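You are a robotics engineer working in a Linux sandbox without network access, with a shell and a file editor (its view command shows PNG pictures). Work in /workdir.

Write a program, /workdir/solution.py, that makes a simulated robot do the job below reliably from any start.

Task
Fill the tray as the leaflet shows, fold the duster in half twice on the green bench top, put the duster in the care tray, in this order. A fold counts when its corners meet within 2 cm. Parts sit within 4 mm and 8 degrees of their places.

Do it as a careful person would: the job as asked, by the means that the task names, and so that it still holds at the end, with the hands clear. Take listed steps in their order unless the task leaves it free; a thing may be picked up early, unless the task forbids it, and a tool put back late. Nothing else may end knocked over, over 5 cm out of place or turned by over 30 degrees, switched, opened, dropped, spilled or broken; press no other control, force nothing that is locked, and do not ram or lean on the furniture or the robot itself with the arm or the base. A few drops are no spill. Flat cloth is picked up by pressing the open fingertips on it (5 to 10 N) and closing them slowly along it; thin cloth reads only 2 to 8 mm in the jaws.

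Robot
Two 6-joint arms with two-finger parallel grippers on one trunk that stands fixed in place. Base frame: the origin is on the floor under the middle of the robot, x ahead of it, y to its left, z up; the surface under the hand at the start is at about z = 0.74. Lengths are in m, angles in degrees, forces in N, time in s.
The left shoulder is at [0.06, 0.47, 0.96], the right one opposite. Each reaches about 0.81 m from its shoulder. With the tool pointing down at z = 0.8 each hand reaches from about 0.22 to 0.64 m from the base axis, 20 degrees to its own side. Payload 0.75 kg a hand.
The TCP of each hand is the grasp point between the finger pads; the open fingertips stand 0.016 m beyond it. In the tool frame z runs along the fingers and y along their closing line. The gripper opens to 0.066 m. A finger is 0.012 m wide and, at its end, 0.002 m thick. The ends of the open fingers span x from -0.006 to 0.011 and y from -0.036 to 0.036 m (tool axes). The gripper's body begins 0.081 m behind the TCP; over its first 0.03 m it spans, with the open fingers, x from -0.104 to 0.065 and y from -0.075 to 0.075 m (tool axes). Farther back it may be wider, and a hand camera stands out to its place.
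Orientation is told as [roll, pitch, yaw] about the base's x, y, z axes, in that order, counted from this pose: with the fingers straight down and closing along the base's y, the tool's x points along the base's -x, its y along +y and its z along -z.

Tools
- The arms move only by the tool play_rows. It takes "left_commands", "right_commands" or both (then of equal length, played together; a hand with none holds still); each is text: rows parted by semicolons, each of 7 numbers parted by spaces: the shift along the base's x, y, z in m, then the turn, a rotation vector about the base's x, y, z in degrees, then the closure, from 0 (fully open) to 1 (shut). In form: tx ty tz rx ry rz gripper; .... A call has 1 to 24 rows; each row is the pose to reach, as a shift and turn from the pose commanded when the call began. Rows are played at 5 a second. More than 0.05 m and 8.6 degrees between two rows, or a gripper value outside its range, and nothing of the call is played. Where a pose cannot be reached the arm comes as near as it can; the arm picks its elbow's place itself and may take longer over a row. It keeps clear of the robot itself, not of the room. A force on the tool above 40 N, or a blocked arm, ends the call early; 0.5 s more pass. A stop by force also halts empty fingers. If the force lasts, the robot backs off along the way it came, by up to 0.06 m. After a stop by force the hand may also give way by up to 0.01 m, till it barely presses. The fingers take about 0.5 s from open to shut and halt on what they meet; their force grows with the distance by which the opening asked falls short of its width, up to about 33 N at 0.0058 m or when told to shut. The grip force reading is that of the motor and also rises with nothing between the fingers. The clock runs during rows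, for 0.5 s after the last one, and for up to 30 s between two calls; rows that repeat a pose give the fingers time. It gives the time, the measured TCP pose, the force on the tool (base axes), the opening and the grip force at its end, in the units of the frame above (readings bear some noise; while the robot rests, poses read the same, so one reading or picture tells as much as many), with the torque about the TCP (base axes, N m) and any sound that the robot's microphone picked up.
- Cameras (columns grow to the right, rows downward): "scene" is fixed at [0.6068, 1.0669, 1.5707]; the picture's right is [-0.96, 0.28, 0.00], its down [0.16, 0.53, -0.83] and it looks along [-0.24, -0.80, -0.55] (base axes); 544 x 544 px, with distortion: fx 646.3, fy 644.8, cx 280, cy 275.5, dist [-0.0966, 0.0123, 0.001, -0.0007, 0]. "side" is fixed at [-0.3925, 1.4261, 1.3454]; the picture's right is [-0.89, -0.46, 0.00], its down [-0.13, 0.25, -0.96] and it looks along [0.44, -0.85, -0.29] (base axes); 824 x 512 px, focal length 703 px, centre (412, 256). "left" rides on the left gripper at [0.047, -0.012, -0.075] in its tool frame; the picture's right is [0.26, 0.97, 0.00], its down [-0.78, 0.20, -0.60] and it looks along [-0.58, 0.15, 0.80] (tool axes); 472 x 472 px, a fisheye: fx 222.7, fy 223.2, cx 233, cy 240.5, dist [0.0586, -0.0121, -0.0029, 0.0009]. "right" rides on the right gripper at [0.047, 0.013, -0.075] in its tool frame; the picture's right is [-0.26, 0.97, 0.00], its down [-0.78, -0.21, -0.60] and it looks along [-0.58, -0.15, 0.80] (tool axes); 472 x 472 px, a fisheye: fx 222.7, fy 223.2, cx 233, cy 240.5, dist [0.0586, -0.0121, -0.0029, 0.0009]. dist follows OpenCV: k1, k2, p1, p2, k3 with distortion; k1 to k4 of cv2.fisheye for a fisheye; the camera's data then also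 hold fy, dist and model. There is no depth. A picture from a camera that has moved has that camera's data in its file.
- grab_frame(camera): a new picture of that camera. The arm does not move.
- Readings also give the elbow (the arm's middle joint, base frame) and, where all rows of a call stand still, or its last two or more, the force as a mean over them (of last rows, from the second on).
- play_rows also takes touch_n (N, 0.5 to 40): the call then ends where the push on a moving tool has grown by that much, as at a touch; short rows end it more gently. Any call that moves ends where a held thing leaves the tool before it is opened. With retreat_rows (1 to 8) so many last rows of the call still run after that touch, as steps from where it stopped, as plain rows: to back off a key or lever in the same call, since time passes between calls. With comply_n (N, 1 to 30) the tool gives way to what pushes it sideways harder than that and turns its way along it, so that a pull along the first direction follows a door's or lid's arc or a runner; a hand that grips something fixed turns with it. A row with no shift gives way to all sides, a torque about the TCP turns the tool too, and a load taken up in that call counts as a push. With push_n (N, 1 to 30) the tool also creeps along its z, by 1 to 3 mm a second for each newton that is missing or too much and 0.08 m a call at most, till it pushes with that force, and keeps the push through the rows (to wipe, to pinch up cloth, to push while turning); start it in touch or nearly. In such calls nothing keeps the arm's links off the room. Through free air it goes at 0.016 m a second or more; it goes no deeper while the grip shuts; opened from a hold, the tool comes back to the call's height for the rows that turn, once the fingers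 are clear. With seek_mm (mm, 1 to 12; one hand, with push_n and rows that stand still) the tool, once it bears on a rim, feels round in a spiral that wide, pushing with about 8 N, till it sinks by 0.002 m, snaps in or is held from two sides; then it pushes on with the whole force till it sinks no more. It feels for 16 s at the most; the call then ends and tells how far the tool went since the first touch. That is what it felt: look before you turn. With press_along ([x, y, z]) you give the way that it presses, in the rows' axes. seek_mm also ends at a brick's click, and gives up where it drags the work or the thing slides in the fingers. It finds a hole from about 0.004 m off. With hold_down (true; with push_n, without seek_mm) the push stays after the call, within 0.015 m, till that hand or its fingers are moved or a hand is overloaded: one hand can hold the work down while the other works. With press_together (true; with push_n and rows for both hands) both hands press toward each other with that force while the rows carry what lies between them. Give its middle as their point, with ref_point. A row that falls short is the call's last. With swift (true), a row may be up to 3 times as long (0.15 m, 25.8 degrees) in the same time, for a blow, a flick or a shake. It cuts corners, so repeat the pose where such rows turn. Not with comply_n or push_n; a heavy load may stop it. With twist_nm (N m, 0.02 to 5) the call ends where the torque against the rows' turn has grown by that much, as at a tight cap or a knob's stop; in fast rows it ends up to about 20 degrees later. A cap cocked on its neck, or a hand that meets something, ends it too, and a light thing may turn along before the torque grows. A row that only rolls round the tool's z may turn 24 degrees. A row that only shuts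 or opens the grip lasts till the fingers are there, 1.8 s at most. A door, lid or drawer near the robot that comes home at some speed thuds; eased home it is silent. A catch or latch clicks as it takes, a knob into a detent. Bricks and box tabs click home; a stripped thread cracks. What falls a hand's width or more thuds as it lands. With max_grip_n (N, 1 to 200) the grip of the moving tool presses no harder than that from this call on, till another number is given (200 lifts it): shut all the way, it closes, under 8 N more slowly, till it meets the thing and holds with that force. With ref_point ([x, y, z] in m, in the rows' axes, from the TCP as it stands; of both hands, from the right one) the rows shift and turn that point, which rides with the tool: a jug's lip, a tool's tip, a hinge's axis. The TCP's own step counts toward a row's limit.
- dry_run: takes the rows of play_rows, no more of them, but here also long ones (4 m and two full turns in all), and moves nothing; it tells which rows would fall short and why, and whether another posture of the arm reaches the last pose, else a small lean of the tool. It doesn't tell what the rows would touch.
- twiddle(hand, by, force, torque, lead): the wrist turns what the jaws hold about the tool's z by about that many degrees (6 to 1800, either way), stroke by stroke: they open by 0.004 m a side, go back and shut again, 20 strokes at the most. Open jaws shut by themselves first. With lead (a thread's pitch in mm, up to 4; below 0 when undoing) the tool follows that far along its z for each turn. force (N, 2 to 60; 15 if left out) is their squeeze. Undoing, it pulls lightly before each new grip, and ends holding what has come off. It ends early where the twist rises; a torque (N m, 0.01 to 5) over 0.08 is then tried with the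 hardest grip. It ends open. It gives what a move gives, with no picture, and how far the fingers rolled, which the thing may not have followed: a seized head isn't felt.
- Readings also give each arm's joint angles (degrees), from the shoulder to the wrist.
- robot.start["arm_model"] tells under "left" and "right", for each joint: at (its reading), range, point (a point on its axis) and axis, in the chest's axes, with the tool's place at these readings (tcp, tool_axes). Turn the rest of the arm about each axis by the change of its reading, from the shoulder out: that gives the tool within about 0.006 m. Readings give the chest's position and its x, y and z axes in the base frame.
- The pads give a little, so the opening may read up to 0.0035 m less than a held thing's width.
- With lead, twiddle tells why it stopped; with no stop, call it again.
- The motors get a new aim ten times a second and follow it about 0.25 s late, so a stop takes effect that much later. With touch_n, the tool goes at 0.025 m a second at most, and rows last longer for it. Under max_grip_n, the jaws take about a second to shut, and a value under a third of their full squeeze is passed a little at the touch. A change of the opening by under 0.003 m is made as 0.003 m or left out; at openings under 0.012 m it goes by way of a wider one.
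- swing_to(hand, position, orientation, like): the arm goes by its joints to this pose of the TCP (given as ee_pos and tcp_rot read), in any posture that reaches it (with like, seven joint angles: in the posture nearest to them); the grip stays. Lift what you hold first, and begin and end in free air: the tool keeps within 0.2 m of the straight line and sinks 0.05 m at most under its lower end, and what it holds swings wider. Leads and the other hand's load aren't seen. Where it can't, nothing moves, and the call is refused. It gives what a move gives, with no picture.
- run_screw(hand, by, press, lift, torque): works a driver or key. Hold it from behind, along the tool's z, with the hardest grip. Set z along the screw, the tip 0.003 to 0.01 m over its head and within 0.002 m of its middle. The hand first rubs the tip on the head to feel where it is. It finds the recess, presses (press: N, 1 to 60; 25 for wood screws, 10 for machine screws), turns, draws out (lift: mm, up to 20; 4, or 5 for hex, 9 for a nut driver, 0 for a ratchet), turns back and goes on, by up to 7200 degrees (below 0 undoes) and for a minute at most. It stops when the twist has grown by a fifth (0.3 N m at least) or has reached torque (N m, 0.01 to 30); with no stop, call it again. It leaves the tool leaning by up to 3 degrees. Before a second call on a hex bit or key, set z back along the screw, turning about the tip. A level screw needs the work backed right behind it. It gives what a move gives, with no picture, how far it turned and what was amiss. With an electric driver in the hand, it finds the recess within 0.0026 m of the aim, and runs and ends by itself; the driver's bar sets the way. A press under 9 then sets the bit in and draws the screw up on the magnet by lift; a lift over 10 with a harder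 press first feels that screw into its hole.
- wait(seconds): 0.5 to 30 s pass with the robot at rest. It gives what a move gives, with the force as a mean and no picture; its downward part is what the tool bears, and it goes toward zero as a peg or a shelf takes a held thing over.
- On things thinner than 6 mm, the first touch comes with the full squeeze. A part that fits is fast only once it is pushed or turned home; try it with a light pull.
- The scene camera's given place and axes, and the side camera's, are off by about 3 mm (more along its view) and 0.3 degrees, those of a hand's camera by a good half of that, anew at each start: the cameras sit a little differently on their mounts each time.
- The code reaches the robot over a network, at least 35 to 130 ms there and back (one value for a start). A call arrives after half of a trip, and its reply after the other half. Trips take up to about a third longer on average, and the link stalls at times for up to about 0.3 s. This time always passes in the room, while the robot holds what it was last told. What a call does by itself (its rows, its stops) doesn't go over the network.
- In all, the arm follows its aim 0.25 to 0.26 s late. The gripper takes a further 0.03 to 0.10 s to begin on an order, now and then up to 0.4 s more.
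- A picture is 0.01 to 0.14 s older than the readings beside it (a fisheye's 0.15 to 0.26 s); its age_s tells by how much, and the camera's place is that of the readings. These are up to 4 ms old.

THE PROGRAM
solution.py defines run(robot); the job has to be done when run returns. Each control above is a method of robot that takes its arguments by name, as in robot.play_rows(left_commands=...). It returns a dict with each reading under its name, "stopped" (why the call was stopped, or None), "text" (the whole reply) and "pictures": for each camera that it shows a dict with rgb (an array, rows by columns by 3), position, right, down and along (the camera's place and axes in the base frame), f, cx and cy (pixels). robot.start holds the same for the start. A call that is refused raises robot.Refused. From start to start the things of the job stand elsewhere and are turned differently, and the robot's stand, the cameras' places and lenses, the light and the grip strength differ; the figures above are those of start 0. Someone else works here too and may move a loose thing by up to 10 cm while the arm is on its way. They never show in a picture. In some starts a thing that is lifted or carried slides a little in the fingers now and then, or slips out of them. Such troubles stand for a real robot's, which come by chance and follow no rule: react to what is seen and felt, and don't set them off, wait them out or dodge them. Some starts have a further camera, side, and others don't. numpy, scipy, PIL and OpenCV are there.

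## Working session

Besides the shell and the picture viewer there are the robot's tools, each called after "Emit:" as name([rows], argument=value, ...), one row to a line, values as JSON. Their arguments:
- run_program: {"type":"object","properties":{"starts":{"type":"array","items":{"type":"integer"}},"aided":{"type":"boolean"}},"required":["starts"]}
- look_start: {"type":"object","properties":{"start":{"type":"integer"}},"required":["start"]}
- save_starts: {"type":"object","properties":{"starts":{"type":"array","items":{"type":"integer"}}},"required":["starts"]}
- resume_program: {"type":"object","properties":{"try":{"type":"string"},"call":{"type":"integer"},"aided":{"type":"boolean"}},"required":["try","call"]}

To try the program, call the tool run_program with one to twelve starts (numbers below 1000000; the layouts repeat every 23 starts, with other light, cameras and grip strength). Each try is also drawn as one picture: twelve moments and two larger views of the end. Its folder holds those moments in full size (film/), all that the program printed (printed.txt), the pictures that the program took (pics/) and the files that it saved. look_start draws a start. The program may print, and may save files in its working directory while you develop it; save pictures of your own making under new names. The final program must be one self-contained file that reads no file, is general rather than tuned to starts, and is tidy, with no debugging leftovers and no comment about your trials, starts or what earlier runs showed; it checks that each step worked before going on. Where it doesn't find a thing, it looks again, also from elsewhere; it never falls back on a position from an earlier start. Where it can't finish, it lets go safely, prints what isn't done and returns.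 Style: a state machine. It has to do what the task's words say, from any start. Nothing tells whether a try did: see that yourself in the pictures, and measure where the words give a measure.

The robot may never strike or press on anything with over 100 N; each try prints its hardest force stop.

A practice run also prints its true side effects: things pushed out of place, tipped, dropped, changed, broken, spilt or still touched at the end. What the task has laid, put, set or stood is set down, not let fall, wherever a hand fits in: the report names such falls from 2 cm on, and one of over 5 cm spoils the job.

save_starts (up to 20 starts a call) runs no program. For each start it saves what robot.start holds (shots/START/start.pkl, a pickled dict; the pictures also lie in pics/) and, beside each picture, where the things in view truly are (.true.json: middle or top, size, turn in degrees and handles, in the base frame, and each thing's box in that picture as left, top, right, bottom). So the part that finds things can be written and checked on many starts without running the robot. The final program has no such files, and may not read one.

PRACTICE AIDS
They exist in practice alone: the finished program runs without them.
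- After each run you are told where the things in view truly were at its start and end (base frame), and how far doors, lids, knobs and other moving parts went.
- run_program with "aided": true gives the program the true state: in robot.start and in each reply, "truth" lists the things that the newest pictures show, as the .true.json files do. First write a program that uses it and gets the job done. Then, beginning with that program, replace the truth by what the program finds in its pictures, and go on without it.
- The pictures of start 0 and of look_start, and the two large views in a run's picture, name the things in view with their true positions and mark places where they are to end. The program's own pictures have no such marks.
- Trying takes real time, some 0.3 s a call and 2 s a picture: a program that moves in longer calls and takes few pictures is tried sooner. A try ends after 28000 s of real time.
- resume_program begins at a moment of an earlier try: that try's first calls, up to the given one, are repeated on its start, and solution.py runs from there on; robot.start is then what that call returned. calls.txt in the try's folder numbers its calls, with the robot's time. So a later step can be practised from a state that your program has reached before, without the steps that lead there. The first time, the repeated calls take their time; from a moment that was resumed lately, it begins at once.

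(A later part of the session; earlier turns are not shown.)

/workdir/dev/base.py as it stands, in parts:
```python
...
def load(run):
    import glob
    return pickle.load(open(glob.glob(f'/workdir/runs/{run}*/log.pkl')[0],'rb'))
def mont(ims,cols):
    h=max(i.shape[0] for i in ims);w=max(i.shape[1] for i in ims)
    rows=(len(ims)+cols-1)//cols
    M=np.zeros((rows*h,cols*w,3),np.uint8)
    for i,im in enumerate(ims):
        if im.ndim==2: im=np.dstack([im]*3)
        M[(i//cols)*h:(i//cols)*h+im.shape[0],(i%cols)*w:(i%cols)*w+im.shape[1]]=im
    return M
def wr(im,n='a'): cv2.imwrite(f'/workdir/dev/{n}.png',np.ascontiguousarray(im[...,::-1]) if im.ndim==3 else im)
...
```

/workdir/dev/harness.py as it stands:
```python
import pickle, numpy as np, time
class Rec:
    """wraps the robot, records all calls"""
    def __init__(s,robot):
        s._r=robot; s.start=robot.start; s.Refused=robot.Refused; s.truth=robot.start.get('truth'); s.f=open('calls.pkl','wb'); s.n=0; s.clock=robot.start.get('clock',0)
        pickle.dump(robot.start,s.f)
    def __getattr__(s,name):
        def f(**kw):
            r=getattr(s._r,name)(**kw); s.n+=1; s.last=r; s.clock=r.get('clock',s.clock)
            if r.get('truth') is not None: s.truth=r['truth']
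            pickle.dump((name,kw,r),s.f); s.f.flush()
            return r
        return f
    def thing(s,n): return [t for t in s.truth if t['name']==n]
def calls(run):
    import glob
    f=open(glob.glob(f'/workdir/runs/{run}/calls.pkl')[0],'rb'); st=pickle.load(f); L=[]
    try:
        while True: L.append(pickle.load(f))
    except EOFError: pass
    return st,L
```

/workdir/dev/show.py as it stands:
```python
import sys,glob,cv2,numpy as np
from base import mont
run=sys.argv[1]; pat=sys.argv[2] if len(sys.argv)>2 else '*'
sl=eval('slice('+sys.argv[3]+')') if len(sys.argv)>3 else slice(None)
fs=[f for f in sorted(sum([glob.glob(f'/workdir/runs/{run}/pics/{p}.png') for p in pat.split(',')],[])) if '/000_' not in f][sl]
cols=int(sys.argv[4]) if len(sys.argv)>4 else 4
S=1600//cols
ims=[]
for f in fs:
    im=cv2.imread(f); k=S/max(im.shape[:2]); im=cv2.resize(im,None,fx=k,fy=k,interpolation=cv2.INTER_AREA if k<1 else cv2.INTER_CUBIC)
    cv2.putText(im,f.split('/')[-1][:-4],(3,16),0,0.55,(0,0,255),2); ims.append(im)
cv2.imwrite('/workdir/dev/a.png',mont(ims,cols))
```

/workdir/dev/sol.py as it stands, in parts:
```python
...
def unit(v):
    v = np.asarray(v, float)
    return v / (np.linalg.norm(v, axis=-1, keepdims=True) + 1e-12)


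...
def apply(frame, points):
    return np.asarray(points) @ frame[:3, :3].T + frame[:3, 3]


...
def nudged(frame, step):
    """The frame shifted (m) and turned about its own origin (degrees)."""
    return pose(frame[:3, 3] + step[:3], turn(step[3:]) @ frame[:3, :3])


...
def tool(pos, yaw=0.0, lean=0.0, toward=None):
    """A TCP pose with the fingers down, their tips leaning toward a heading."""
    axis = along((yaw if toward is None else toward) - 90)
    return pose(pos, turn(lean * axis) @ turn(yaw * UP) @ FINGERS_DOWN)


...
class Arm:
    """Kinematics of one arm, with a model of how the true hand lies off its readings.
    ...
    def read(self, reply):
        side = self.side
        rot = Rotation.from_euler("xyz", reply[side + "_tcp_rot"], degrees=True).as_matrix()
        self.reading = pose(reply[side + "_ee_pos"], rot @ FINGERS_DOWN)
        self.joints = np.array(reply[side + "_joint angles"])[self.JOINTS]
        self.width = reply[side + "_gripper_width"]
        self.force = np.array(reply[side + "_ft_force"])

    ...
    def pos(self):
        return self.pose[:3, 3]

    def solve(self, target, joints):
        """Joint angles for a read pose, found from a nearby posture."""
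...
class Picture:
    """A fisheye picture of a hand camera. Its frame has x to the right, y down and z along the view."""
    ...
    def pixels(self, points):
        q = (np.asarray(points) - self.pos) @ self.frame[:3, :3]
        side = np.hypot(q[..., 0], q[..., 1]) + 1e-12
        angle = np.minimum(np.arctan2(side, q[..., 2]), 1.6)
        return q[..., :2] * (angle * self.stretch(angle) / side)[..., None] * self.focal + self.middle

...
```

Emit:
run_program(starts=[0,3,10], aided=true)

```text
start 0: the program ran to its end; ended at 358 s after 346 calls; force stops 7, the hardest at 44 N; side effects: none; picture: runs/009_start0/film.png
truly, at the start (base frame, m): wax tin middle [0.338, 0.373, 0.755], turned -179.0 degrees; oil bottle middle [0.436, 0.051, 0.782], turned -117.0 degrees; cork sanding block middle [0.385, 0.289, 0.757], turned -34.0 degrees; filler stick middle [0.327, 0.159, 0.766], turned 64.0 degrees; filler stick middle [0.399, 0.103, 0.766], turned 143.0 degrees; duster middle [0.587, 0.19, 0.762], its own corners [[0.561, 0.305, 0.745], [0.565, 0.2, 0.741], [0.689, 0.135, 0.741], [0.544, 0.22, 0.779]], 20% lying open; green bench top top [0.608, -0.05, 0.74], turned -90.0 degrees; care tray top [0.391, -0.375, 0.744], turned -90.0 degrees; care tray middle [0.428, -0.375, 0.755], turned -90.0 degrees; leaflet middle [0.753, -0.193, 0.873], turned -91.0 degrees
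truly, at the end (base frame, m): wax tin middle [0.323, 0.402, 0.755], turned -179.0 degrees; oil bottle middle [0.185, 0.045, 0.063], turned 42.0 degrees; cork sanding block middle [0.498, -0.09, 0.766], turned 154.0 degrees; filler stick middle [0.455, -0.059, 0.752], turned 64.0 degrees; filler stick middle [0.405, -0.046, 0.752], turned 50.0 degrees; duster middle [0.587, 0.192, 0.762], its own corners [[0.561, 0.305, 0.745], [0.565, 0.2, 0.741], [0.685, 0.154, 0.741], [0.544, 0.22, 0.779]], 19% lying open; green bench top top [0.608, -0.05, 0.74], turned -90.0 degrees; care tray top [0.39, -0.137, 0.744], turned -21.0 degrees; care tray middle [0.403, -0.103, 0.755], turned -21.0 degrees; leaflet middle [0.758, -0.101, 0.873], turned -92.0 degrees
wax tin 2.2
 took left 0.052 [-0.6  1.1 -1.   0.2  0.   0.3]
 down left [ 3.1 -2.1 -8.5 -0.5 -0.7  0. ] [0.1 0.6 2.9] 
 took right 0.0 [ 0.1 -1.6 -1.6 -0.5  0.  -0.2]
    4.1/0.3 4.6/0.5 1.6/0.3 1.6/0.4 2.6/0.2 2.8/0.1 3.7/0.9
 down right [ 5.7  2.8  1.4  0.5 -1.6 -0. ] [-0.7  0.   0.2] 
  true [-105.  777.   11.]
oil bottle 75.5
 took left 0.0324 [ 0.3 -1.3 -0.5 -0.1 -0.1 -0.1]
 down left [ 1.3 -1.6 -0.7 -0.8 -0.5  0.3] [-0.8  0.6  1.2] stopped in row 8 (le
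 took right 0.0 [ 9.7 30.1 68.6  8.4 -4.3 -0.1]
    2.6/0.3 0.9/0.3 1.6/0.2 1.5/0.5 1.4/0.2 1.5/0.2 1.7/0.4
 down right [ 3.5  0.5 -7.9  0.1 -0.7  0. ] [-0.1 -0.2  2. ] 
  true [-98. 413.  13.]
cork sanding block 144.2
 took left 0.0426 [-1.6  0.  -1.4  0.   0.  -0. ]
 down left [ 4.2 -2.7 24.4 -0.9 -0.8  0.1] [-0.4  1.8  2. ] stopped in row 3 (le
 took right 0.0 [11.1 13.8 41.3  4.4 -1.9 -0.4]
    2.4/0.5 4.4/0.6 0.9/0.4 1.3/0.3 1.7/0.3 1.4/0.1 3.0/0.3
 down right [ 3.9 -0.5 -2.9 -0.1 -1.2 -0.1] [ 0.8 -0.2  0.6] 
  true [ 64. 332.  26.]
filler stick 213.0
 took left 0.0145 [-0.5  0.3 -1.8  0.  -0.1 -0.3]
 down left [ 4.1 -5.7  5.9 -1.7 -0.9  0.1] [-0.7 -0.1  4.3] 
 took right 0.0 [-1.3  7.7  7.3  1.  -0.9  0.2]
    3.3/0.5 2.0/0.4 2.0/0.4 2.1/0.3 1.7/0.3 0.8/0.1 0.8/0.1
 down right [ 3.6  0.7 -7.1 -0.3 -1.  -0.1] [0.4 0.5 1.2] 
  true [-30. 234.  22.]
filler stick 279.9
 took left 0.0145 [-1.3  0.8 -1.4  0.2  0.2 -0.2]
 down left [ 3.6 -4.2  5.6 -1.2 -0.8  0.1] [-1.5  2.7  2.6] stopped in row 8 (le
 took right 0.0 [-4.1  8.4  3.7  1.2 -0.3  0.1]
    3.3/0.3 0.8/0.3 2.4/0.4 2.8/0.4 2.8/0.4 2.2/0.4 1.4/0.3
 down right [ 4.4 -0.2 -6.3  0.1 -1.3 -0.2] [ 0.4 -0.1  0.9] 
  true [ 27. 316.   8.]

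start 3: the program ran to its end; ended at 365 s after 343 calls; force stops 13, the hardest at 49 N; side effects: none; picture: runs/009_start3/film.png
truly, at the start (base frame, m): wax tin middle [0.296, 0.396, 0.755], turned 66.0 degrees; oil bottle middle [0.49, 0.39, 0.782], turned -102.0 degrees; cork sanding block middle [0.368, 0.135, 0.757], turned -20.0 degrees; filler stick middle [0.406, 0.189, 0.766], turned 169.0 degrees; filler stick middle [0.396, 0.076, 0.766], turned 174.0 degrees; duster middle [0.544, 0.205, 0.757], its own corners [[0.521, 0.317, 0.741], [0.547, 0.227, 0.74], [0.617, 0.09, 0.741], [0.493, 0.219, 0.773]], 20% lying open; green bench top top [0.608, -0.05, 0.74], turned -90.0 degrees; care tray top [0.391, -0.375, 0.744], turned -90.0 degrees
truly, at the end (base frame, m): wax tin middle [0.35, 0.008, 0.758], turned 43.0 degrees; oil bottle middle [0.345, 0.076, 0.757], turned 147.0 degrees; cork sanding block middle [0.531, -0.353, 0.762], turned -151.0 degrees; filler stick middle [0.271, -0.072, 0.774], turned 3.0 degrees; filler stick middle [0.421, 0.116, 0.748], turned 148.0 degrees; duster middle [0.544, 0.205, 0.757], its own corners [[0.521, 0.317, 0.741], [0.547, 0.227, 0.74], [0.617, 0.09, 0.741], [0.493, 0.219, 0.773]], 20% lying open; green bench top top [0.608, -0.05, 0.74], turned -90.0 degrees; care tray top [0.348, -0.16, 0.758], turned -13.0 degrees; care tray middle [0.356, -0.126, 0.773], turned -13.0 degrees; leaflet middle [0.765, -0.278, 0.873], turned -79.0 degrees
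wax tin 2.2
 took left 0.0522 [-0.4  0.3 -1.1 -0.  -0.1  0. ]
 down left [ 2.1 -3.9  4.4 -1.5 -0.9 -0. ] [0.2 0.8 0.5] 
 took right 0.0 [ 6.   6.1 24.   1.8 -1.4 -0. ]
    2.2/0.4 1.9/0.2 2.4/0.3 2.2/0.4 1.8/0.4 1.6/0.4 2.1/0.3
 down right [ 4.5  1.4 -3.8  0.5 -1.3  0.1] [0.5 0.5 0.5] 
  true [-88. 361.  11.]
oil bottle 75.0
 took left 0.0325 [-4.4 -0.7 -2.2 -0.1  1.  -0.3]
 down left [-1.6  1.7  9.   0.7  0.5 -0.2] [ 1.2 -2.3  1.7] stopped in row 4 (le
 took right 0.0 [-4.3  9.8  4.4  1.  -0.3  1.1]
    3.0/0.3 2.1/0.4 2.5/0.4 2.3/0.3 1.7/0.3 0.5/0.3
 down right [ 5.7  0.7 -7.6  0.2 -1.1  0. ] [1.2 0.4 0.8] 
  true [-66. 428.  13.]
cork sanding block 143.1
 took left 0.043 [ 0.3  1.4 -1.6 -0.1  0.2  0.2]
 down left [ 3.7 -7.7 35.1 -2.3 -1.3  0.2] [0.2 0.2 6. ] stopped in row 4 (le
 took right 0.0 [19.9  9.2 42.1  4.1 -3.  -1.1]
    1.9/0.5 2.4/0.2 2.8/0.4 1.8/0.3 1.6/0.4 1.5/0.3 2.0/0.3
 down right [ 3.3  0.  -4.2  0.2 -1.3 -0.1] [1.4 0.5 0.8] 
  true [-119.  358.   50.]
filler stick 215.9
 took left 0.0147 [ 1.1 -1.5 -1.1 -0.2 -0.2  0.4]
 down left [ 2.8 -3.4 29.  -1.  -0.8  0.3] [-1.4  2.5 -0.4] stopped in row 3 (le
 took right 0.0333 [-4.2 15.3 22.8  2.7 -0.9  0.9]
    1.8/0.3 2.6/0.5 2.0/0.3 1.8/0.2 1.8/0.2 0.7/0.2 1.2/0.3
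 down right [ 3.9  0.8 -3.9  0.1 -1.2 -0.1] [ 1.  -0.2  0. ] 
  true [-148.  304.   33.]
filler stick 284.7
 took left 0.0 [-0.8  1.3 -2.7  0.3  0.3 -0.1]
 down left [ 1.3 -3.1 18.6 -0.8 -0.3  0.1] [-0.5  0.  -0.7] stopped in row 5 (le
 took right 0.0 [14.7  2.1 20.6  2.1 -1.4 -0.3]
    2.9/0.3 1.0/0.2 1.8/0.4 2.1/0.2 2.0/0.4 2.0/0.3 2.1/0.4
 down right [ 4.4  1.1 -5.3  0.2 -1.   0.1] [-0.5  0.8  0.3] 
  true [-157.  303.   30.]

start 10: the program ran to its end; ended at 399 s after 357 calls; force stops 1, the hardest at 41 N; side effects: none; picture: runs/009_start10/film.png
truly, at the start (base frame, m): wax tin middle [0.371, 0.091, 0.755], turned -61.0 degrees; oil bottle middle [0.335, 0.246, 0.782], turned -76.0 degrees; cork sanding block middle [0.303, -0.046, 0.757], turned 8.0 degrees; filler stick middle [0.286, 0.073, 0.766], turned -95.0 degrees; filler stick middle [0.372, -0.122, 0.766], turned 59.0 degrees; duster middle [0.511, 0.062, 0.759], its own corners [[0.486, 0.175, 0.741], [0.495, 0.079, 0.741], [0.598, -0.04, 0.741], [0.467, 0.081, 0.766]], 19% lying open; green bench top top [0.608, -0.25, 0.74], turned -90.0 degrees; care tray top [0.391, -0.575, 0.744], turned -90.0 degrees; care tray middle [0.428, -0.575, 0.755], turned -90.0 degrees
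truly, at the end (base frame, m): wax tin middle [0.539, -0.497, 0.759], turned -144.0 degrees; oil bottle middle [0.503, -0.535, 0.775], turned -100.0 degrees; cork sanding block middle [0.537, -0.616, 0.77], turned 45.0 degrees; filler stick middle [0.848, -0.73, 0.748], turned 170.0 degrees; filler stick middle [0.372, -0.122, 0.766], turned 59.0 degrees; duster middle [0.511, 0.062, 0.759], its own corners [[0.486, 0.175, 0.741], [0.495, 0.079, 0.741], [0.598, -0.04, 0.741], [0.467, 0.081, 0.766]], 19% lying open; green bench top top [0.608, -0.25, 0.74], turned -90.0 degrees; care tray top [0.391, -0.571, 0.744], turned -91.0 degrees; leaflet middle [0.775, -0.27, 0.873], turned -82.0 degrees
wax tin 1.2
 took left 0.052 [-0.9  2.  -2.2  0.4  0.2  0.1]
 down left [ 2.1 -5.3 28.9 -1.4 -0.8 -0.2] [-0.4  0.9  4.5] stopped in row 4 (le
 took right 0.052 [-0.6 -1.5 -0.3 -0.4  0.3 -0.1]
    4.0/0.6 2.4/0.3 1.9/0.5 0.6/0.2 0.6/0.2 2.3/0.4 3.4/0.4
 down right [ 0.1  0.5 12.3  0.2 -0.2  0.3] [0.2 0.4 1.2] stopped in row 5 (ri
 seek [ 1.7  5.1  8.   0.5 -1.2 -0.2] [ 1.  -1.6  8.9] None [('the right tool went since the first touch', [0.0007, 0.0049, -0.0041]), ('stops so far', '1, the hardest at 41 N')]
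  true [108.  85.  15.]
oil bottle 82.5
 took left 0.0323 [-0.   2.2 -1.4  0.6 -0.1 -0.2]
 down left [ 2.2 -2.9  0.8 -1.3 -1.1 -0.1] [ 1.4 -1.4 -0.3] 
 took right 0.0325 [ 1.8  0.1 -0.7  0.   0.   0.1]
    2.0/0.2 1.8/0.3 3.1/0.4 1.4/0.4 1.3/0.4 1.6/0.1 1.5/0.1
 down right [ 3.4  0.3 13.2 -0.2 -1.2  0.4] [2.9 0.9 1.6] stopped in row 6 (ri
 seek [ 2.  -0.8 10.9  0.2 -1.5  3.2] [4.5 3.8 8.5] None [('the right tool went since the first touch', [-0.0012, -0.0012, -0.0022]), ('stops so far', '1, the hardest at 41 N')]
  true [72. -6. 31.]
cork sanding block 167.0
 took left 0.0331 [ 1.5 -0.6 -0.7 -0.1 -0.1  0.1]
 down left [ 0.5  0.3 -0.4 -0.2 -0.2 -0. ] [-2.1  3.7 -0.4] stopped in row 8 (le
 took right 0.0507 [ 0.1  2.4  1.4  0.1 -0.1  0.2]
    2.4/0.6 1.4/0.2 2.7/0.3 1.6/0.3 1.9/0.2 1.5/0.1 1.2/0.1
 down right [ 4.6  2.9  7.7 -0.1 -0.9  0.2] [-0.3  0.4  6.2] stopped in row 8 (ri
 seek [ 9.6  5.7  7.8  0.2 -2.1  1.9] [ 3.5  3.7 13.3] None [('the right tool went since the first touch', [0.0046, 0.0025, 0.0003]), ('stops so far', '1, the hardest at 41 N')]
  true [109. -41.  26.]
filler stick 252.9
 took left 0.0141 [-0.7  0.6 -1.4  0.2 -0.2 -0.6]
 down left [ 2.9 -4.5  3.7 -1.9 -0.9 -0.3] [ 0.2 -0.2  0.1] 
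 took right 0.012 [-1.9 -2.  -4.2 -0.1  0.4  0.1]
    7.5/0.6 1.9/0.3 2.9/0.1 1.8/0.2 1.8/0.3 1.2/0.4 2.0/0.1
 down right [ 2.2 -0.9 -3.6 -0.4 -0.9  0.3] [1.  0.3 0.1] 
  true [ 420. -155.    4.]
filler stick 321.9
 took left 0.0 [-13.6  79.2  82.4   0.5   0.   -0.3]
 down left [ 2.4 -4.9  3.9 -1.8 -0.6  0.4] [ 0.1 -0.3  1.1] 
 took right 0.0 [-0.4  0.  -1.4 -0.   0.2 -0.1]
    2.8/0.2 4.1/0.5 1.4/0.4 2.3/0.3 4.8/0.4 4.6/0.6 4.0/0.6
 down right [ 6.5 -2.6  3.3 -0.8 -1.8 -0. ] [-0.8  0.1  1.4] 
  true [ 420. -155.    4.]
```

```bash
cd /workdir/dev; python3 show.py 009_start0 '*' 0,30 6; python3 - <<'E'
from harness import *
for run in ('009_start0','009_start3'):
  st,L=calls(run)
  for i,(n,k,r) in enumerate(L[:135]):
    if r.get('stopped') and 'changed by' not in r['stopped']: print(run,i,r['stopped'][:200],r['left_ee_pos'],r['right_ee_pos'])
E
```

```text
009_start0 14 stopped in row 6 (left hand): the held thing left the tool; the commanded pose is now the measured one [0.3312, 0.3792, 0.858] [0.3497, -0.3518, 1.0006]
009_start0 105 stopped in row 3 (right hand): the force on the tool passed its limit at 43 N (the readings are from after the stop); the commanded pose is now the measured one [0.3347, 0.3009, 0.9699] [0.334, -0.0132, 0.8536]
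009_start0 108 stopped in row 1 (right hand): the force on the tool passed its limit at 40 N (the readings are from after the stop); the commanded pose is now the measured one [0.3346, 0.3009, 0.9698] [0.3441, 0.0088, 0.8558]
009_start0 109 stopped in row 5 (right hand): the force on the tool passed its limit at 41 N (the readings are from after the stop); the commanded pose is now the measured one [0.3346, 0.301, 0.9698] [0.3431, 0.009, 0.8555]
009_start0 110 stopped in row 5 (right hand): the force on the tool passed its limit at 43 N (the readings are from after the stop); the commanded pose is now the measured one [0.3346, 0.301, 0.9698] [0.34, 0.0105, 0.8552]
009_start3 39 stopped in row 3 (right hand): the force on the tool passed its limit at 46 N (the readings are from after the stop); the commanded pose is now the measured one [0.3361, 0.2949, 0.9645] [0.3343, -0.0211, 0.7857]
009_start3 41 stopped in row 3 (right hand): the force on the tool passed its limit at 40 N (the readings are from after the stop); the commanded pose is now the measured one [0.3361, 0.2949, 0.9645] [0.3341, -0.021, 0.7856]
009_start3 101 stopped in row 3 (right hand): the force on the tool passed its limit at 44 N (the readings are from after the stop); the commanded pose is now the measured one [0.3348, 0.2964, 0.9663] [0.3369, -0.0114, 0.8785]
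009_start3 103 stopped in row 2 (right hand): the force on the tool passed its limit at 49 N (the readings are from after the stop); the commanded pose is now the measured one [0.3348, 0.2965, 0.9663] [0.3349, -0.0152, 0.8778]
009_start3 105 stopped in row 7 (right hand): the force on the tool passed its limit at 40 N (the readings are from after the stop); the commanded pose is now the measured one [0.3348, 0.2965, 0.9662] [0.342, -0.0069, 0.8557]
```

View /workdir/dev/a.png

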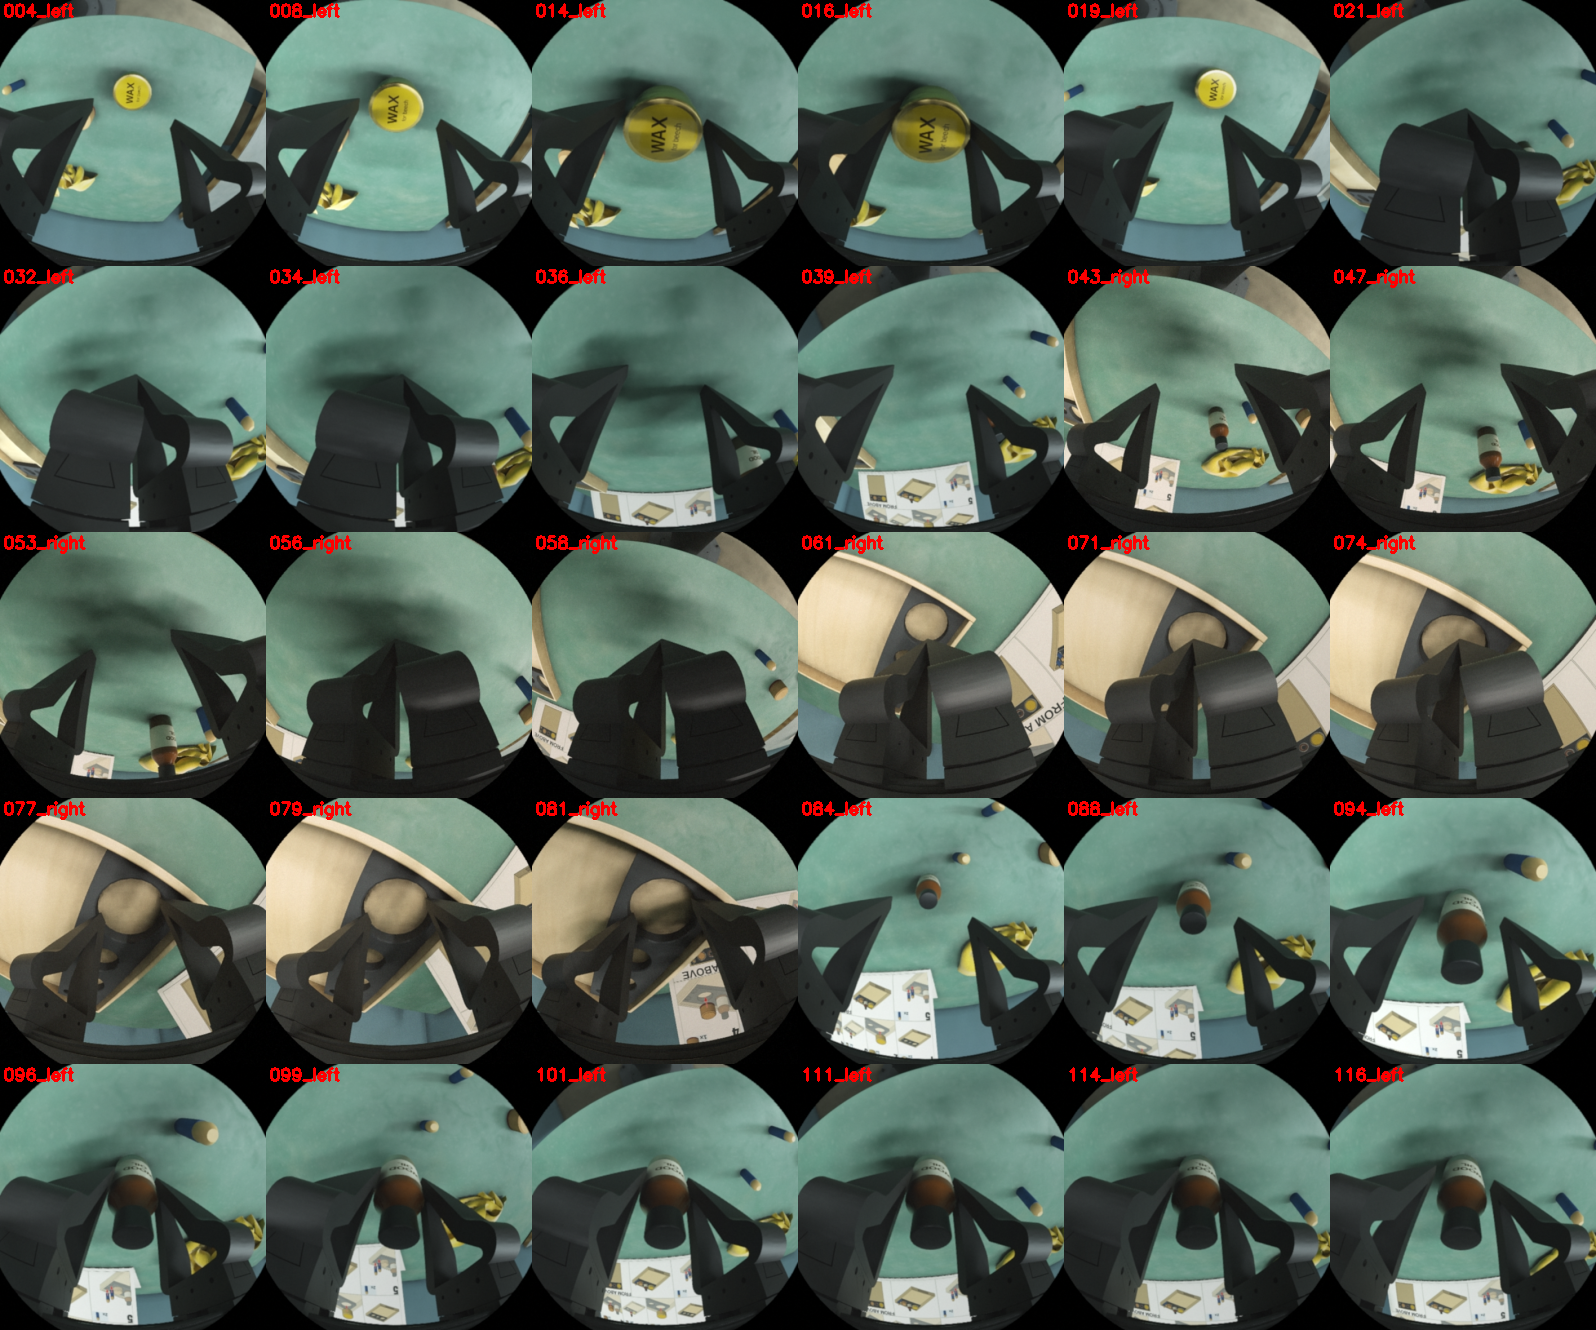

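```bash
cd /workdir/dev; python3 show.py 009_start0 '*' 29,47 6; python3 - <<'E'
from harness import *
np.set_printoptions(precision=4,suppress=True)
for run,idx in (('009_start0',list(range(8,16))+list(range(93,106))),('009_start3',range(18,40))):
  st,L=calls(run)
  for i in idx:
    n,k,r=L[i]
    if n=='grab_frame': print(i,[(t['name'][:5],t['centre'],t['tilt']) for t in r['truth'] if t['name'] in (('wax tin',) if i<60 else ('oil bottle',))])
    else:
        h='left' if 'left_commands' in k else 'right'; print(i,h,r[h+'_ee_pos'],r[h+'_tcp_rot'],r[h+'_gripper_width'],r[h+'_gripper_force'],r[h+'_ft_force'],(r['stopped'] or '')[:16])
E
```

```text
8 left [0.3373, 0.3718, 0.7652] [2.6, 0.1, -14.7] 0.066 0.0 [1.0, 0.3, 0.8] 
9 left [0.3367, 0.3723, 0.7648] [2.2, 0.3, -14.3] 0.066 0.0 [0.9, -0.3, 1.2] 
10 left [0.3367, 0.3725, 0.7646] [2.2, 0.3, -14.3] 0.066 0.1 [-0.4, 0.1, 0.6] 
11 [('wax t', [0.338, 0.373, 0.755], 0)]
12 left [0.3367, 0.3735, 0.7644] [2.6, 0.2, -14.1] 0.052 19.0 [0.8, 0.2, 3.9] 
13 [('wax t', [0.339, 0.375, 0.756], 0)]
14 left [0.3312, 0.3792, 0.858] [3.8, 1.4, -13.6] 0.0352 0.1 [0.4, 0.2, -1.7] stopped in row 6
15 [('wax t', [0.323, 0.402, 0.755], 0)]
93 [('oil b', [0.331, -0.019, 0.799], 0)]
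94 left [0.3308, -0.0201, 0.7858] [4.0, -2.6, -32.1] 0.0324 18.5 [-0.8, 0.6, 1.2] stopped in row 8
95 [('oil b', [0.332, -0.021, 0.782], 1)]
96 left [0.3308, -0.02, 0.7857] [4.0, -2.5, -32.1] 0.0465 0.0 [0.6, -1.7, 0.4] 
97 [('oil b', [0.332, -0.021, 0.782], 0)]
98 left [0.3315, -0.0198, 0.8818] [5.1, -1.3, -31.0] 0.0465 0.0 [0.5, -0.3, -1.6] 
99 [('oil b', [0.332, -0.021, 0.782], 0)]
100 left [0.336, 0.3001, 0.9706] [3.4, -1.0, -32.4] 0.0465 0.1 [2.3, -0.6, 0.3] 
101 right [0.3274, -0.0233, 0.8877] [-1.4, -0.7, 33.2] 0.0485 0.1 [-2.2, -3.9, -3.6] 
102 [('oil b', [0.332, -0.021, 0.782], 0)]
103 right [0.3332, -0.0152, 0.8534] [-0.3, -2.8, 33.0] 0.0485 0.0 [-1.1, -2.9, 19.8] 
104 right [0.3336, -0.0142, 0.8532] [-0.3, -2.6, 32.9] 0.0485 0.2 [-6.3, -9.4, 31.7] 
105 right [0.334, -0.0132, 0.8536] [-0.3, -2.7, 32.8] 0.0485 0.0 [1.5, 0.1, 4.8] stopped in row 3
18 left [0.3273, -0.0225, 0.7737] [3.0, -0.5, -31.8] 0.0522 17.9 [-0.8, 3.4, -0.2] 
19 left [0.3291, -0.0226, 0.7736] [2.6, -0.7, -31.5] 0.0522 18.0 [-0.2, 0.9, 0.7] 
20 left [0.3303, -0.0232, 0.7737] [2.7, -1.0, -31.6] 0.0522 18.2 [1.0, -2.0, -1.2] 
21 left [0.3308, -0.0239, 0.7738] [2.5, -1.2, -31.6] 0.0522 18.2 [2.1, -4.0, -1.5] 
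22 left [0.3306, -0.0234, 0.7739] [2.6, -1.1, -31.6] 0.0522 18.0 [1.9, -3.8, -2.1] 
23 left [0.3302, -0.0222, 0.7765] [2.4, -1.3, -31.6] 0.0522 18.2 [3.3, -4.3, -1.7] 
24 [('wax t', [0.332, -0.02, 0.772], 0)]
25 left [0.3324, -0.0276, 0.764] [1.6, -2.8, -31.7] 0.0522 17.5 [0.2, 0.8, 0.5] 
26 [('wax t', [0.335, -0.024, 0.759], 2)]
27 left [0.3324, -0.0266, 0.7622] [1.7, -2.5, -31.7] 0.0623 0.1 [-2.7, 2.8, 1.1] 
28 [('wax t', [0.337, -0.026, 0.755], 0)]
29 left [0.3335, -0.0245, 0.8541] [2.8, -1.1, -30.7] 0.0623 0.1 [1.8, -2.7, -1.5] 
30 [('wax t', [0.337, -0.026, 0.755], 0)]
31 left [0.3375, 0.2938, 0.9646] [1.8, -1.2, -31.6] 0.0623 0.1 [2.0, -1.2, 0.0] 
32 right [0.3254, -0.031, 0.8601] [1.0, 2.7, 30.5] 0.0661 0.1 [-2.0, -3.5, 0.0] 
33 [('wax t', [0.337, -0.026, 0.755], 0)]
34 right [0.3305, -0.0258, 0.811] [0.9, 2.2, 29.8] 0.0661 0.1 [0.2, -0.9, 0.0] 
35 right [0.3302, -0.0262, 0.8083] [1.0, 2.0, 29.7] 0.0661 0.1 [1.2, 1.0, 0.9] 
36 right [0.3295, -0.0276, 0.8057] [0.8, 2.3, 29.7] 0.0661 0.0 [-0.7, -0.4, 1.0] 
37 [('wax t', [0.337, -0.026, 0.755], 0)]
38 right [0.333, -0.0241, 0.7851] [1.1, 1.2, 28.9] 0.0661 0.0 [-6.2, -8.4, 28.6] 
39 right [0.3343, -0.0211, 0.7857] [1.7, 0.5, 28.9] 0.0661 0.0 [0.6, 1.6, 5.2] stopped in row 3
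```

View /workdir/dev/a.png

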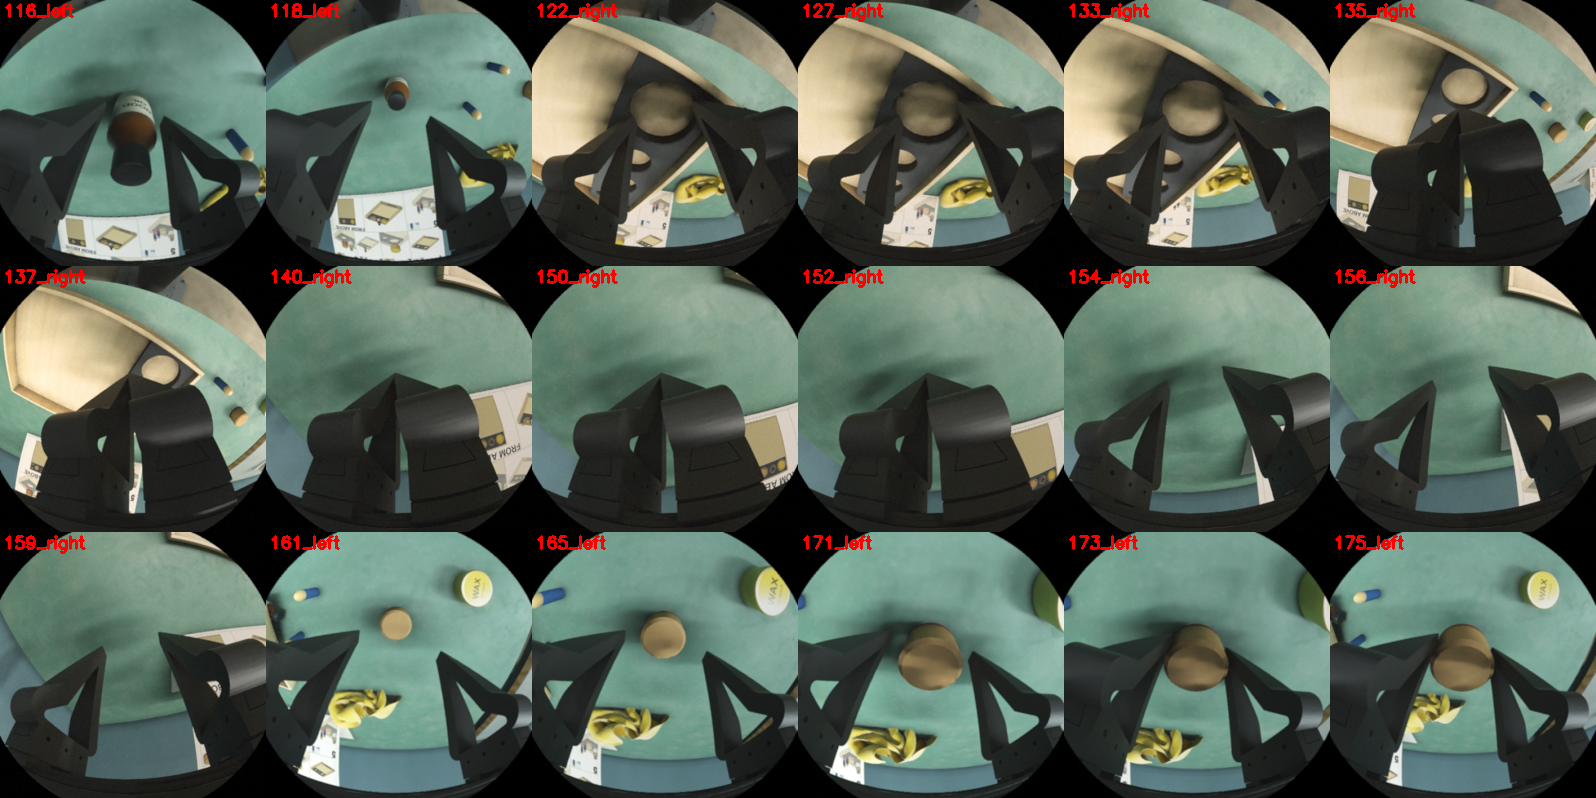

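```bash
cd /workdir/dev; cat > t4.py <<'E'
from sol import *
from harness import *
np.set_printoptions(precision=2,suppress=True,linewidth=220,formatter={'float':lambda v:f'{v:6.2f}'})
st,L=calls('009_start10'); h='right'
a=Arm(h,st); cmd=tool(a.reading[:3,3]); q0=a.solve(a.reading,a.joints); qc0=a.solve(cmd,a.joints)
for i,(n,k,r) in enumerate(L[:66]):
    if n!='play_rows' or h+'_commands' not in k: continue
    row=np.array(k[h+'_commands'].split(';')[-1].split(),float); cmd=nudged(cmd,row[:6]); a.read(r)
    q=a.solve(a.reading,a.joints); qc=a.solve(cmd,a.joints)
    print(i,'dc',np.clip(qc-qc0,-99,99),'dq',np.clip(q-q0,-99,99),'lag',qc-q,a.force); q0=q;qc0=qc
    if r['stopped']: print(r['stopped']); break
print([r['text'] for n,k,r in L if 'seek_mm' in k][0][:900])
E
python3 t4.py
```

```text
0 dc [-10.80  -7.30  18.09   3.79 -10.77  -8.28] dq [-10.29  -6.95  17.76   3.40 -10.27  -7.77] lag [ -0.44  -0.85   0.92   0.27  -1.34  -0.34] [  2.70   0.70   1.40]
34 dc [ 36.45  46.98 -41.74  -0.35  -5.51   6.58] dq [ 36.17  46.68 -41.23  -0.10  -5.77   6.16] lag [ -0.16  -0.55   0.41   0.02  -1.09   0.08] [ -2.70  -2.70  -0.30]
36 dc [ -0.04   4.59   2.04  -0.02  -6.74   0.14] dq [  0.01   4.51   1.31  -0.14  -6.27   0.21] lag [ -0.21  -0.47   1.15   0.14  -1.55   0.01] [  0.40   0.50   1.60]
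37 dc [ -0.05   0.13   0.61   0.11  -0.40  -0.07] dq [ -0.05  -0.00   0.97   0.10  -0.66  -0.03] lag [ -0.20  -0.34   0.78   0.15  -1.28  -0.03] [ -0.50  -0.10   0.40]
38 dc [  0.00   0.12  -0.34   0.02   0.26  -0.04] dq [  0.01   0.31  -0.07  -0.02   0.12   0.01] lag [ -0.21  -0.53   0.51   0.18  -1.14  -0.09] [ -1.20  -2.80   1.10]
40 dc [ -0.03   4.32   0.52   0.03  -5.18  -0.07] dq [ -0.02   4.39  -0.02   0.07  -4.45  -0.39] lag [ -0.23  -0.60   1.05   0.14  -1.87   0.24] [ -0.50  -0.60   1.40]
41 dc [ -0.01  -0.04   0.47  -0.06  -0.69   0.35] dq [ -0.03   0.07   0.79  -0.11  -1.50   0.26] lag [ -0.21  -0.71   0.73   0.19  -1.06   0.32] [  1.30   0.70   0.20]
42 dc [  0.02  -0.13  -0.31   0.05   0.81   0.09] dq [ -0.02  -0.08   0.15   0.04   0.37   0.27] lag [ -0.17  -0.76   0.27   0.20  -0.62   0.14] [ -1.60   0.00   0.30]
43 dc [  0.03  -0.04  -0.47   0.02   0.45  -0.19] dq [  0.05   0.05  -0.27  -0.07   0.72   0.11] lag [ -0.19  -0.85   0.07   0.28  -0.88  -0.15] [ -0.80  -1.80  -0.70]
45 dc [ -0.00   0.01  -0.01   0.00   0.00  -0.00] dq [ -0.04  -0.02  -0.27   0.08   0.25  -0.26] lag [ -0.16  -0.82   0.33   0.21  -1.12   0.11] [ -0.80  -1.00  -0.60]
47 dc [  0.08  -8.79  -4.05   0.03  12.34  -0.01] dq [  0.01  -7.16  -4.07   0.08  12.42   0.13] lag [ -0.09  -2.45   0.35   0.15  -1.21  -0.03] [  1.70   0.80  -2.40]
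49 dc [-61.56  -6.75  19.82  -0.23 -14.80  13.28] dq [-61.65  -9.26  19.82   0.00 -14.67  13.03] lag [ -0.00   0.06   0.35  -0.08  -1.34   0.22] [  1.10  -0.40   0.50]
51 dc [ -0.97   6.09  -0.73   0.66  -2.98  -1.21] dq [ -0.70   5.89   0.01   0.30  -3.03  -0.89] lag [ -0.27   0.26  -0.39   0.28  -1.30  -0.10] [ -1.90   0.50  -0.20]
52 dc [ -0.27   0.41  -0.64   0.36  -0.25  -0.33] dq [ -0.28   0.44  -0.27   0.46  -0.52  -0.15] lag [ -0.26   0.23  -0.76   0.18  -1.03  -0.28] [ -3.10   0.30   0.50]
53 dc [  0.01  -0.03  -0.38  -0.09   0.27  -0.19] dq [ -0.03   0.14  -0.58   0.08  -0.01  -0.66] lag [ -0.22   0.06  -0.56   0.01  -0.75   0.19] [ -2.40  -0.20  -0.30]
54 dc [  0.05  -0.18   0.21  -0.20   0.29   0.49] dq [ -0.01   0.00  -0.05  -0.11   0.52   0.47] lag [ -0.16  -0.13  -0.30  -0.08  -0.97   0.22] [ -3.50   0.40  -0.20]
55 dc [  0.05  -0.18   0.26  -0.08  -0.23   0.02] dq [  0.00   0.00  -0.03  -0.00   0.03   0.00] lag [ -0.11  -0.31  -0.00  -0.16  -1.23   0.23] [ -2.60  -0.10   1.40]
56 dc [  0.05  -0.18   0.30  -0.08  -0.26   0.02] dq [  0.00   0.00  -0.02  -0.41  -0.35   0.22] lag [ -0.06  -0.49   0.32   0.17  -1.15   0.03] [  1.50   0.30  -0.60]
57 dc [  0.05  -0.20   0.33   0.33   0.09  -0.20] dq [  0.08  -0.01   0.66   0.01  -0.24   0.15] lag [ -0.10  -0.67  -0.02   0.49  -0.83  -0.32] [  1.70  -0.80  -2.50]
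58 dc [ -0.04  -0.15  -0.36   0.33   0.32  -0.36] dq [ -0.02  -0.03   0.04   0.50   0.04  -0.70] lag [ -0.12  -0.79  -0.42   0.31  -0.55   0.02] [ -1.50  -0.20  -1.50]
60 dc [  0.01   3.65  -0.10  -0.16  -3.80   0.31] dq [ -0.02   0.41  -0.13   0.04  -0.70  -0.07] lag [ -0.09   2.44  -0.39   0.11  -3.64   0.39] [  0.20   0.40   1.20]
stopped in row 5 (right hand): the force on the tool changed by as much as was asked; the commanded pose now lies on the row's line, as far along as the tool got
clock: 76.9
left_ee_pos: [0.3297, 0.3018, 0.9696]
left_tcp_rot: [-0.7, 0.3, -34.7]
left_ft_force: [0.1, 0.3, 0.5]
left_mean force: [0.43, -0.32, 0.17]
left_torque: [0.03, -0.01, 0.0]
left_gripper_width: 0.0621
left_gripper_force: 0.0
left_joint angles: [31.5, -4.7, 0.0, 113.1, 0.7, 72.0, -3.4]
left_elbow: [0.0902, 0.4519, 1.264]
right_ee_pos: [0.5398, -0.4935, 0.7732]
right_tcp_rot: [3.0, 2.4, -49.8]
right_ft_force: [1.0, -1.6, 8.9]
right_mean force: [-0.37, -1.13, 8.09]
right_torque: [0.2, 0.01, 0.03]
right_gripper_width: 0.052
right_gripper_force: 19.5
right_joint angles: [-4.4, 39.9, 0.0, 86.7, 4.8, 53.0, 42.6]
right_elbow: [0.2979, -0.4879, 1.152]
right joints allow a turn about the tool's z of: [130.0, -210.0]
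the right tool went since the first touch: [0.0007, 0.0049, -0.0041]
chest position: [-0.0003, 0.0001, 0.96]
chest axes: [[1.0, 0.0, 0.0002], [0.0, 1.0, -0.0001], [-0.0002, 0.
```

```bash
cd /workdir/dev; cat > data.py <<'E'
from sol import *
from harness import *
def pictures(run,theta=True):
    st,L=calls(run); arms={h:Arm(h,st) for h in('left','right')}
    if theta:
        th=pickle.load(open('/workdir/dev/theta.pkl','rb'))
        for h,a in arms.items(): a.errors=th.get((tuple(st['left_ee_pos']),h),a.errors)
    out=[]
    for i,(n,k,r) in enumerate(L):
        if 'left_ee_pos' in r:
            for a in arms.values(): a.read(r)
        if n=='grab_frame' and k['camera'] in arms:
            p=Picture(r['pictures'][k['camera']],arms[k['camera']]); p.truth=r.get('truth'); p.i=i; out.append(p)
    return out
E
cat > t5.py <<'E'
from data import *
from base import wr,mont
P=[p for run in ('009_start0','009_start3','009_start10') for p in pictures(run)]
P=[p for p in P if p.pos[2]>0.92]
print(len(P))
xs=np.arange(-0.05,0.06,0.001); ys=np.arange(-0.002,0.06,0.001); zs=np.arange(-0.075,0.025,0.001)
G=np.stack(np.meshgrid(xs,ys,zs,indexing='ij'),-1); ims=[]
P=P[::2]
for sg in (1,-1):
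    acc=np.zeros(G.shape[:3]); n=0
    for p in P:
        Q=G.copy(); Q[...,1]=sg*(Q[...,1]+p.width/2)
        uv=p.pixels(apply(p.hand,Q.reshape(-1,3))).round().astype(int).clip(0,471)
        f=p.rgb.astype(int); d=(f.max(2)-f.min(2)<14)&(f.max(2)<110)
        acc+=d[uv[:,1],uv[:,0]].reshape(acc.shape); n+=1
    acc/=n
    for ax in (0,1):
        m=acc.max(ax).T; im=cv2.resize(np.uint8(np.clip((m-0.7)/0.3,0,1)*255),None,fx=5,fy=5,interpolation=cv2.INTER_NEAREST); im[::50]=128; im[:,(10 if ax==0 else 0)::50]=128; ims.append(im)
    m=acc[:,2].T; im=cv2.resize(np.uint8(np.clip((m-0.7)/0.3,0,1)*255),None,fx=5,fy=5,interpolation=cv2.INTER_NEAREST); im[::50]=128; im[:,::50]=128; ims.append(im)
wr(mont(ims,3))
E
python3 t5.py
```

```text
149
```

View /workdir/dev/a.png

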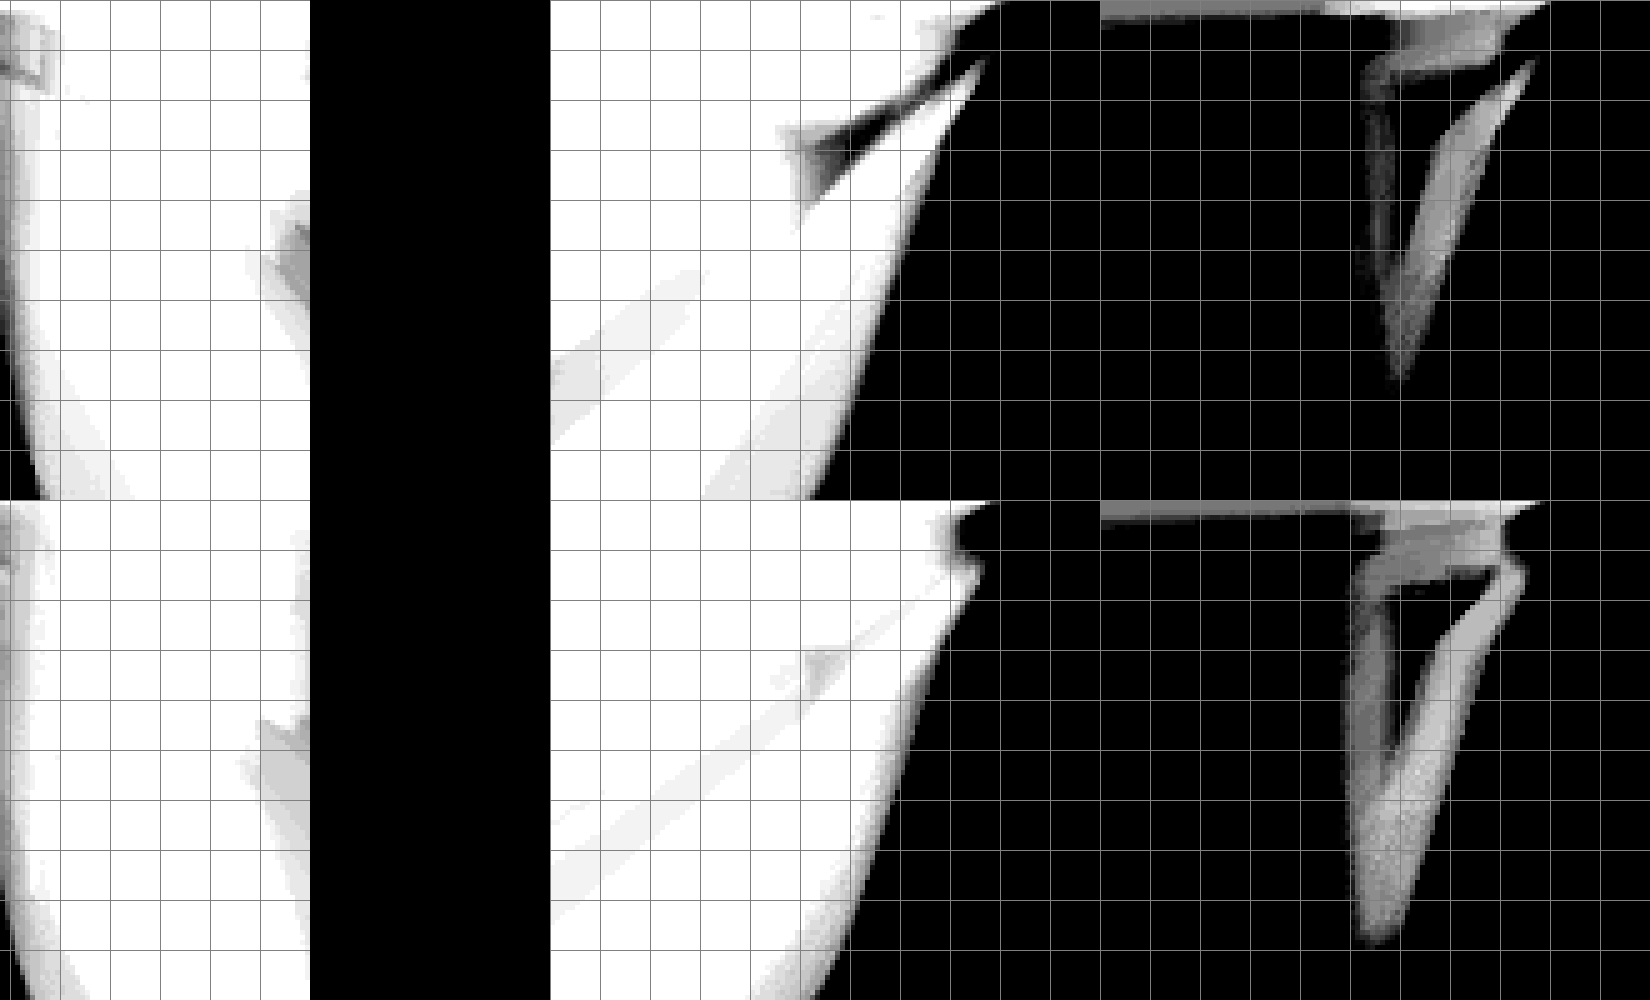

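```bash
cd /workdir/dev; cat > t6.py <<'E'
from data import *
from base import wr,mont
P=pictures('009_start10')[-10:]+pictures('009_start3')[-10:-8]
def silhouette(p,P,N):
    z=unit(P.mean(0)-p.pos); x=unit(np.cross(z,p.frame[:3,0])); y=np.cross(z,x)
    d=P-p.pos; m=np.stack([d@x,d@y],1)/(d@z)[:,None]
    h=cv2.convexHull((m*1000).astype(np.float32),returnPoints=False)[:,0]; h=np.append(h,h[0])
    l=np.append(0,np.cumsum(np.linalg.norm(np.diff(m[h],axis=0),axis=1)))
    t=np.linspace(0,l[-1],N,endpoint=False)
    return np.stack([np.interp(t,l,P[h,k]) for k in range(3)],1)
F=np.array([[-0.003,0,0.017],[0.010,0,0.017],[0.008,0.004,0.017],[0.036,0,-0.06],[-0.003,0,-0.06],[0.02,0.035,-0.06],[-0.003,0.035,-0.06]])
K=np.array([[x,y,z] for x in(-0.02,0.018) for y in(0.005,0.05) for z in(-0.045,-0.08)])
ims=[]
for p in P:
    im=np.uint8(255*(p.rgb/255)**0.6)
    for sg in(1,-1):
        for M,c in((F,(255,0,0)),(K,(255,255,0))):
            Q=apply(p.hand,(M+[0,p.width/2,0])*[1,sg,1])
            cv2.polylines(im,[p.pixels(silhouette(p,Q,200)).round().astype(np.int32)],True,c,1)
    cv2.circle(im,(233,240),268,(0,0,255),1)
    ims.append(im)
wr(mont(ims,4))
E
python3 t6.py
```

```text
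(no output)
```

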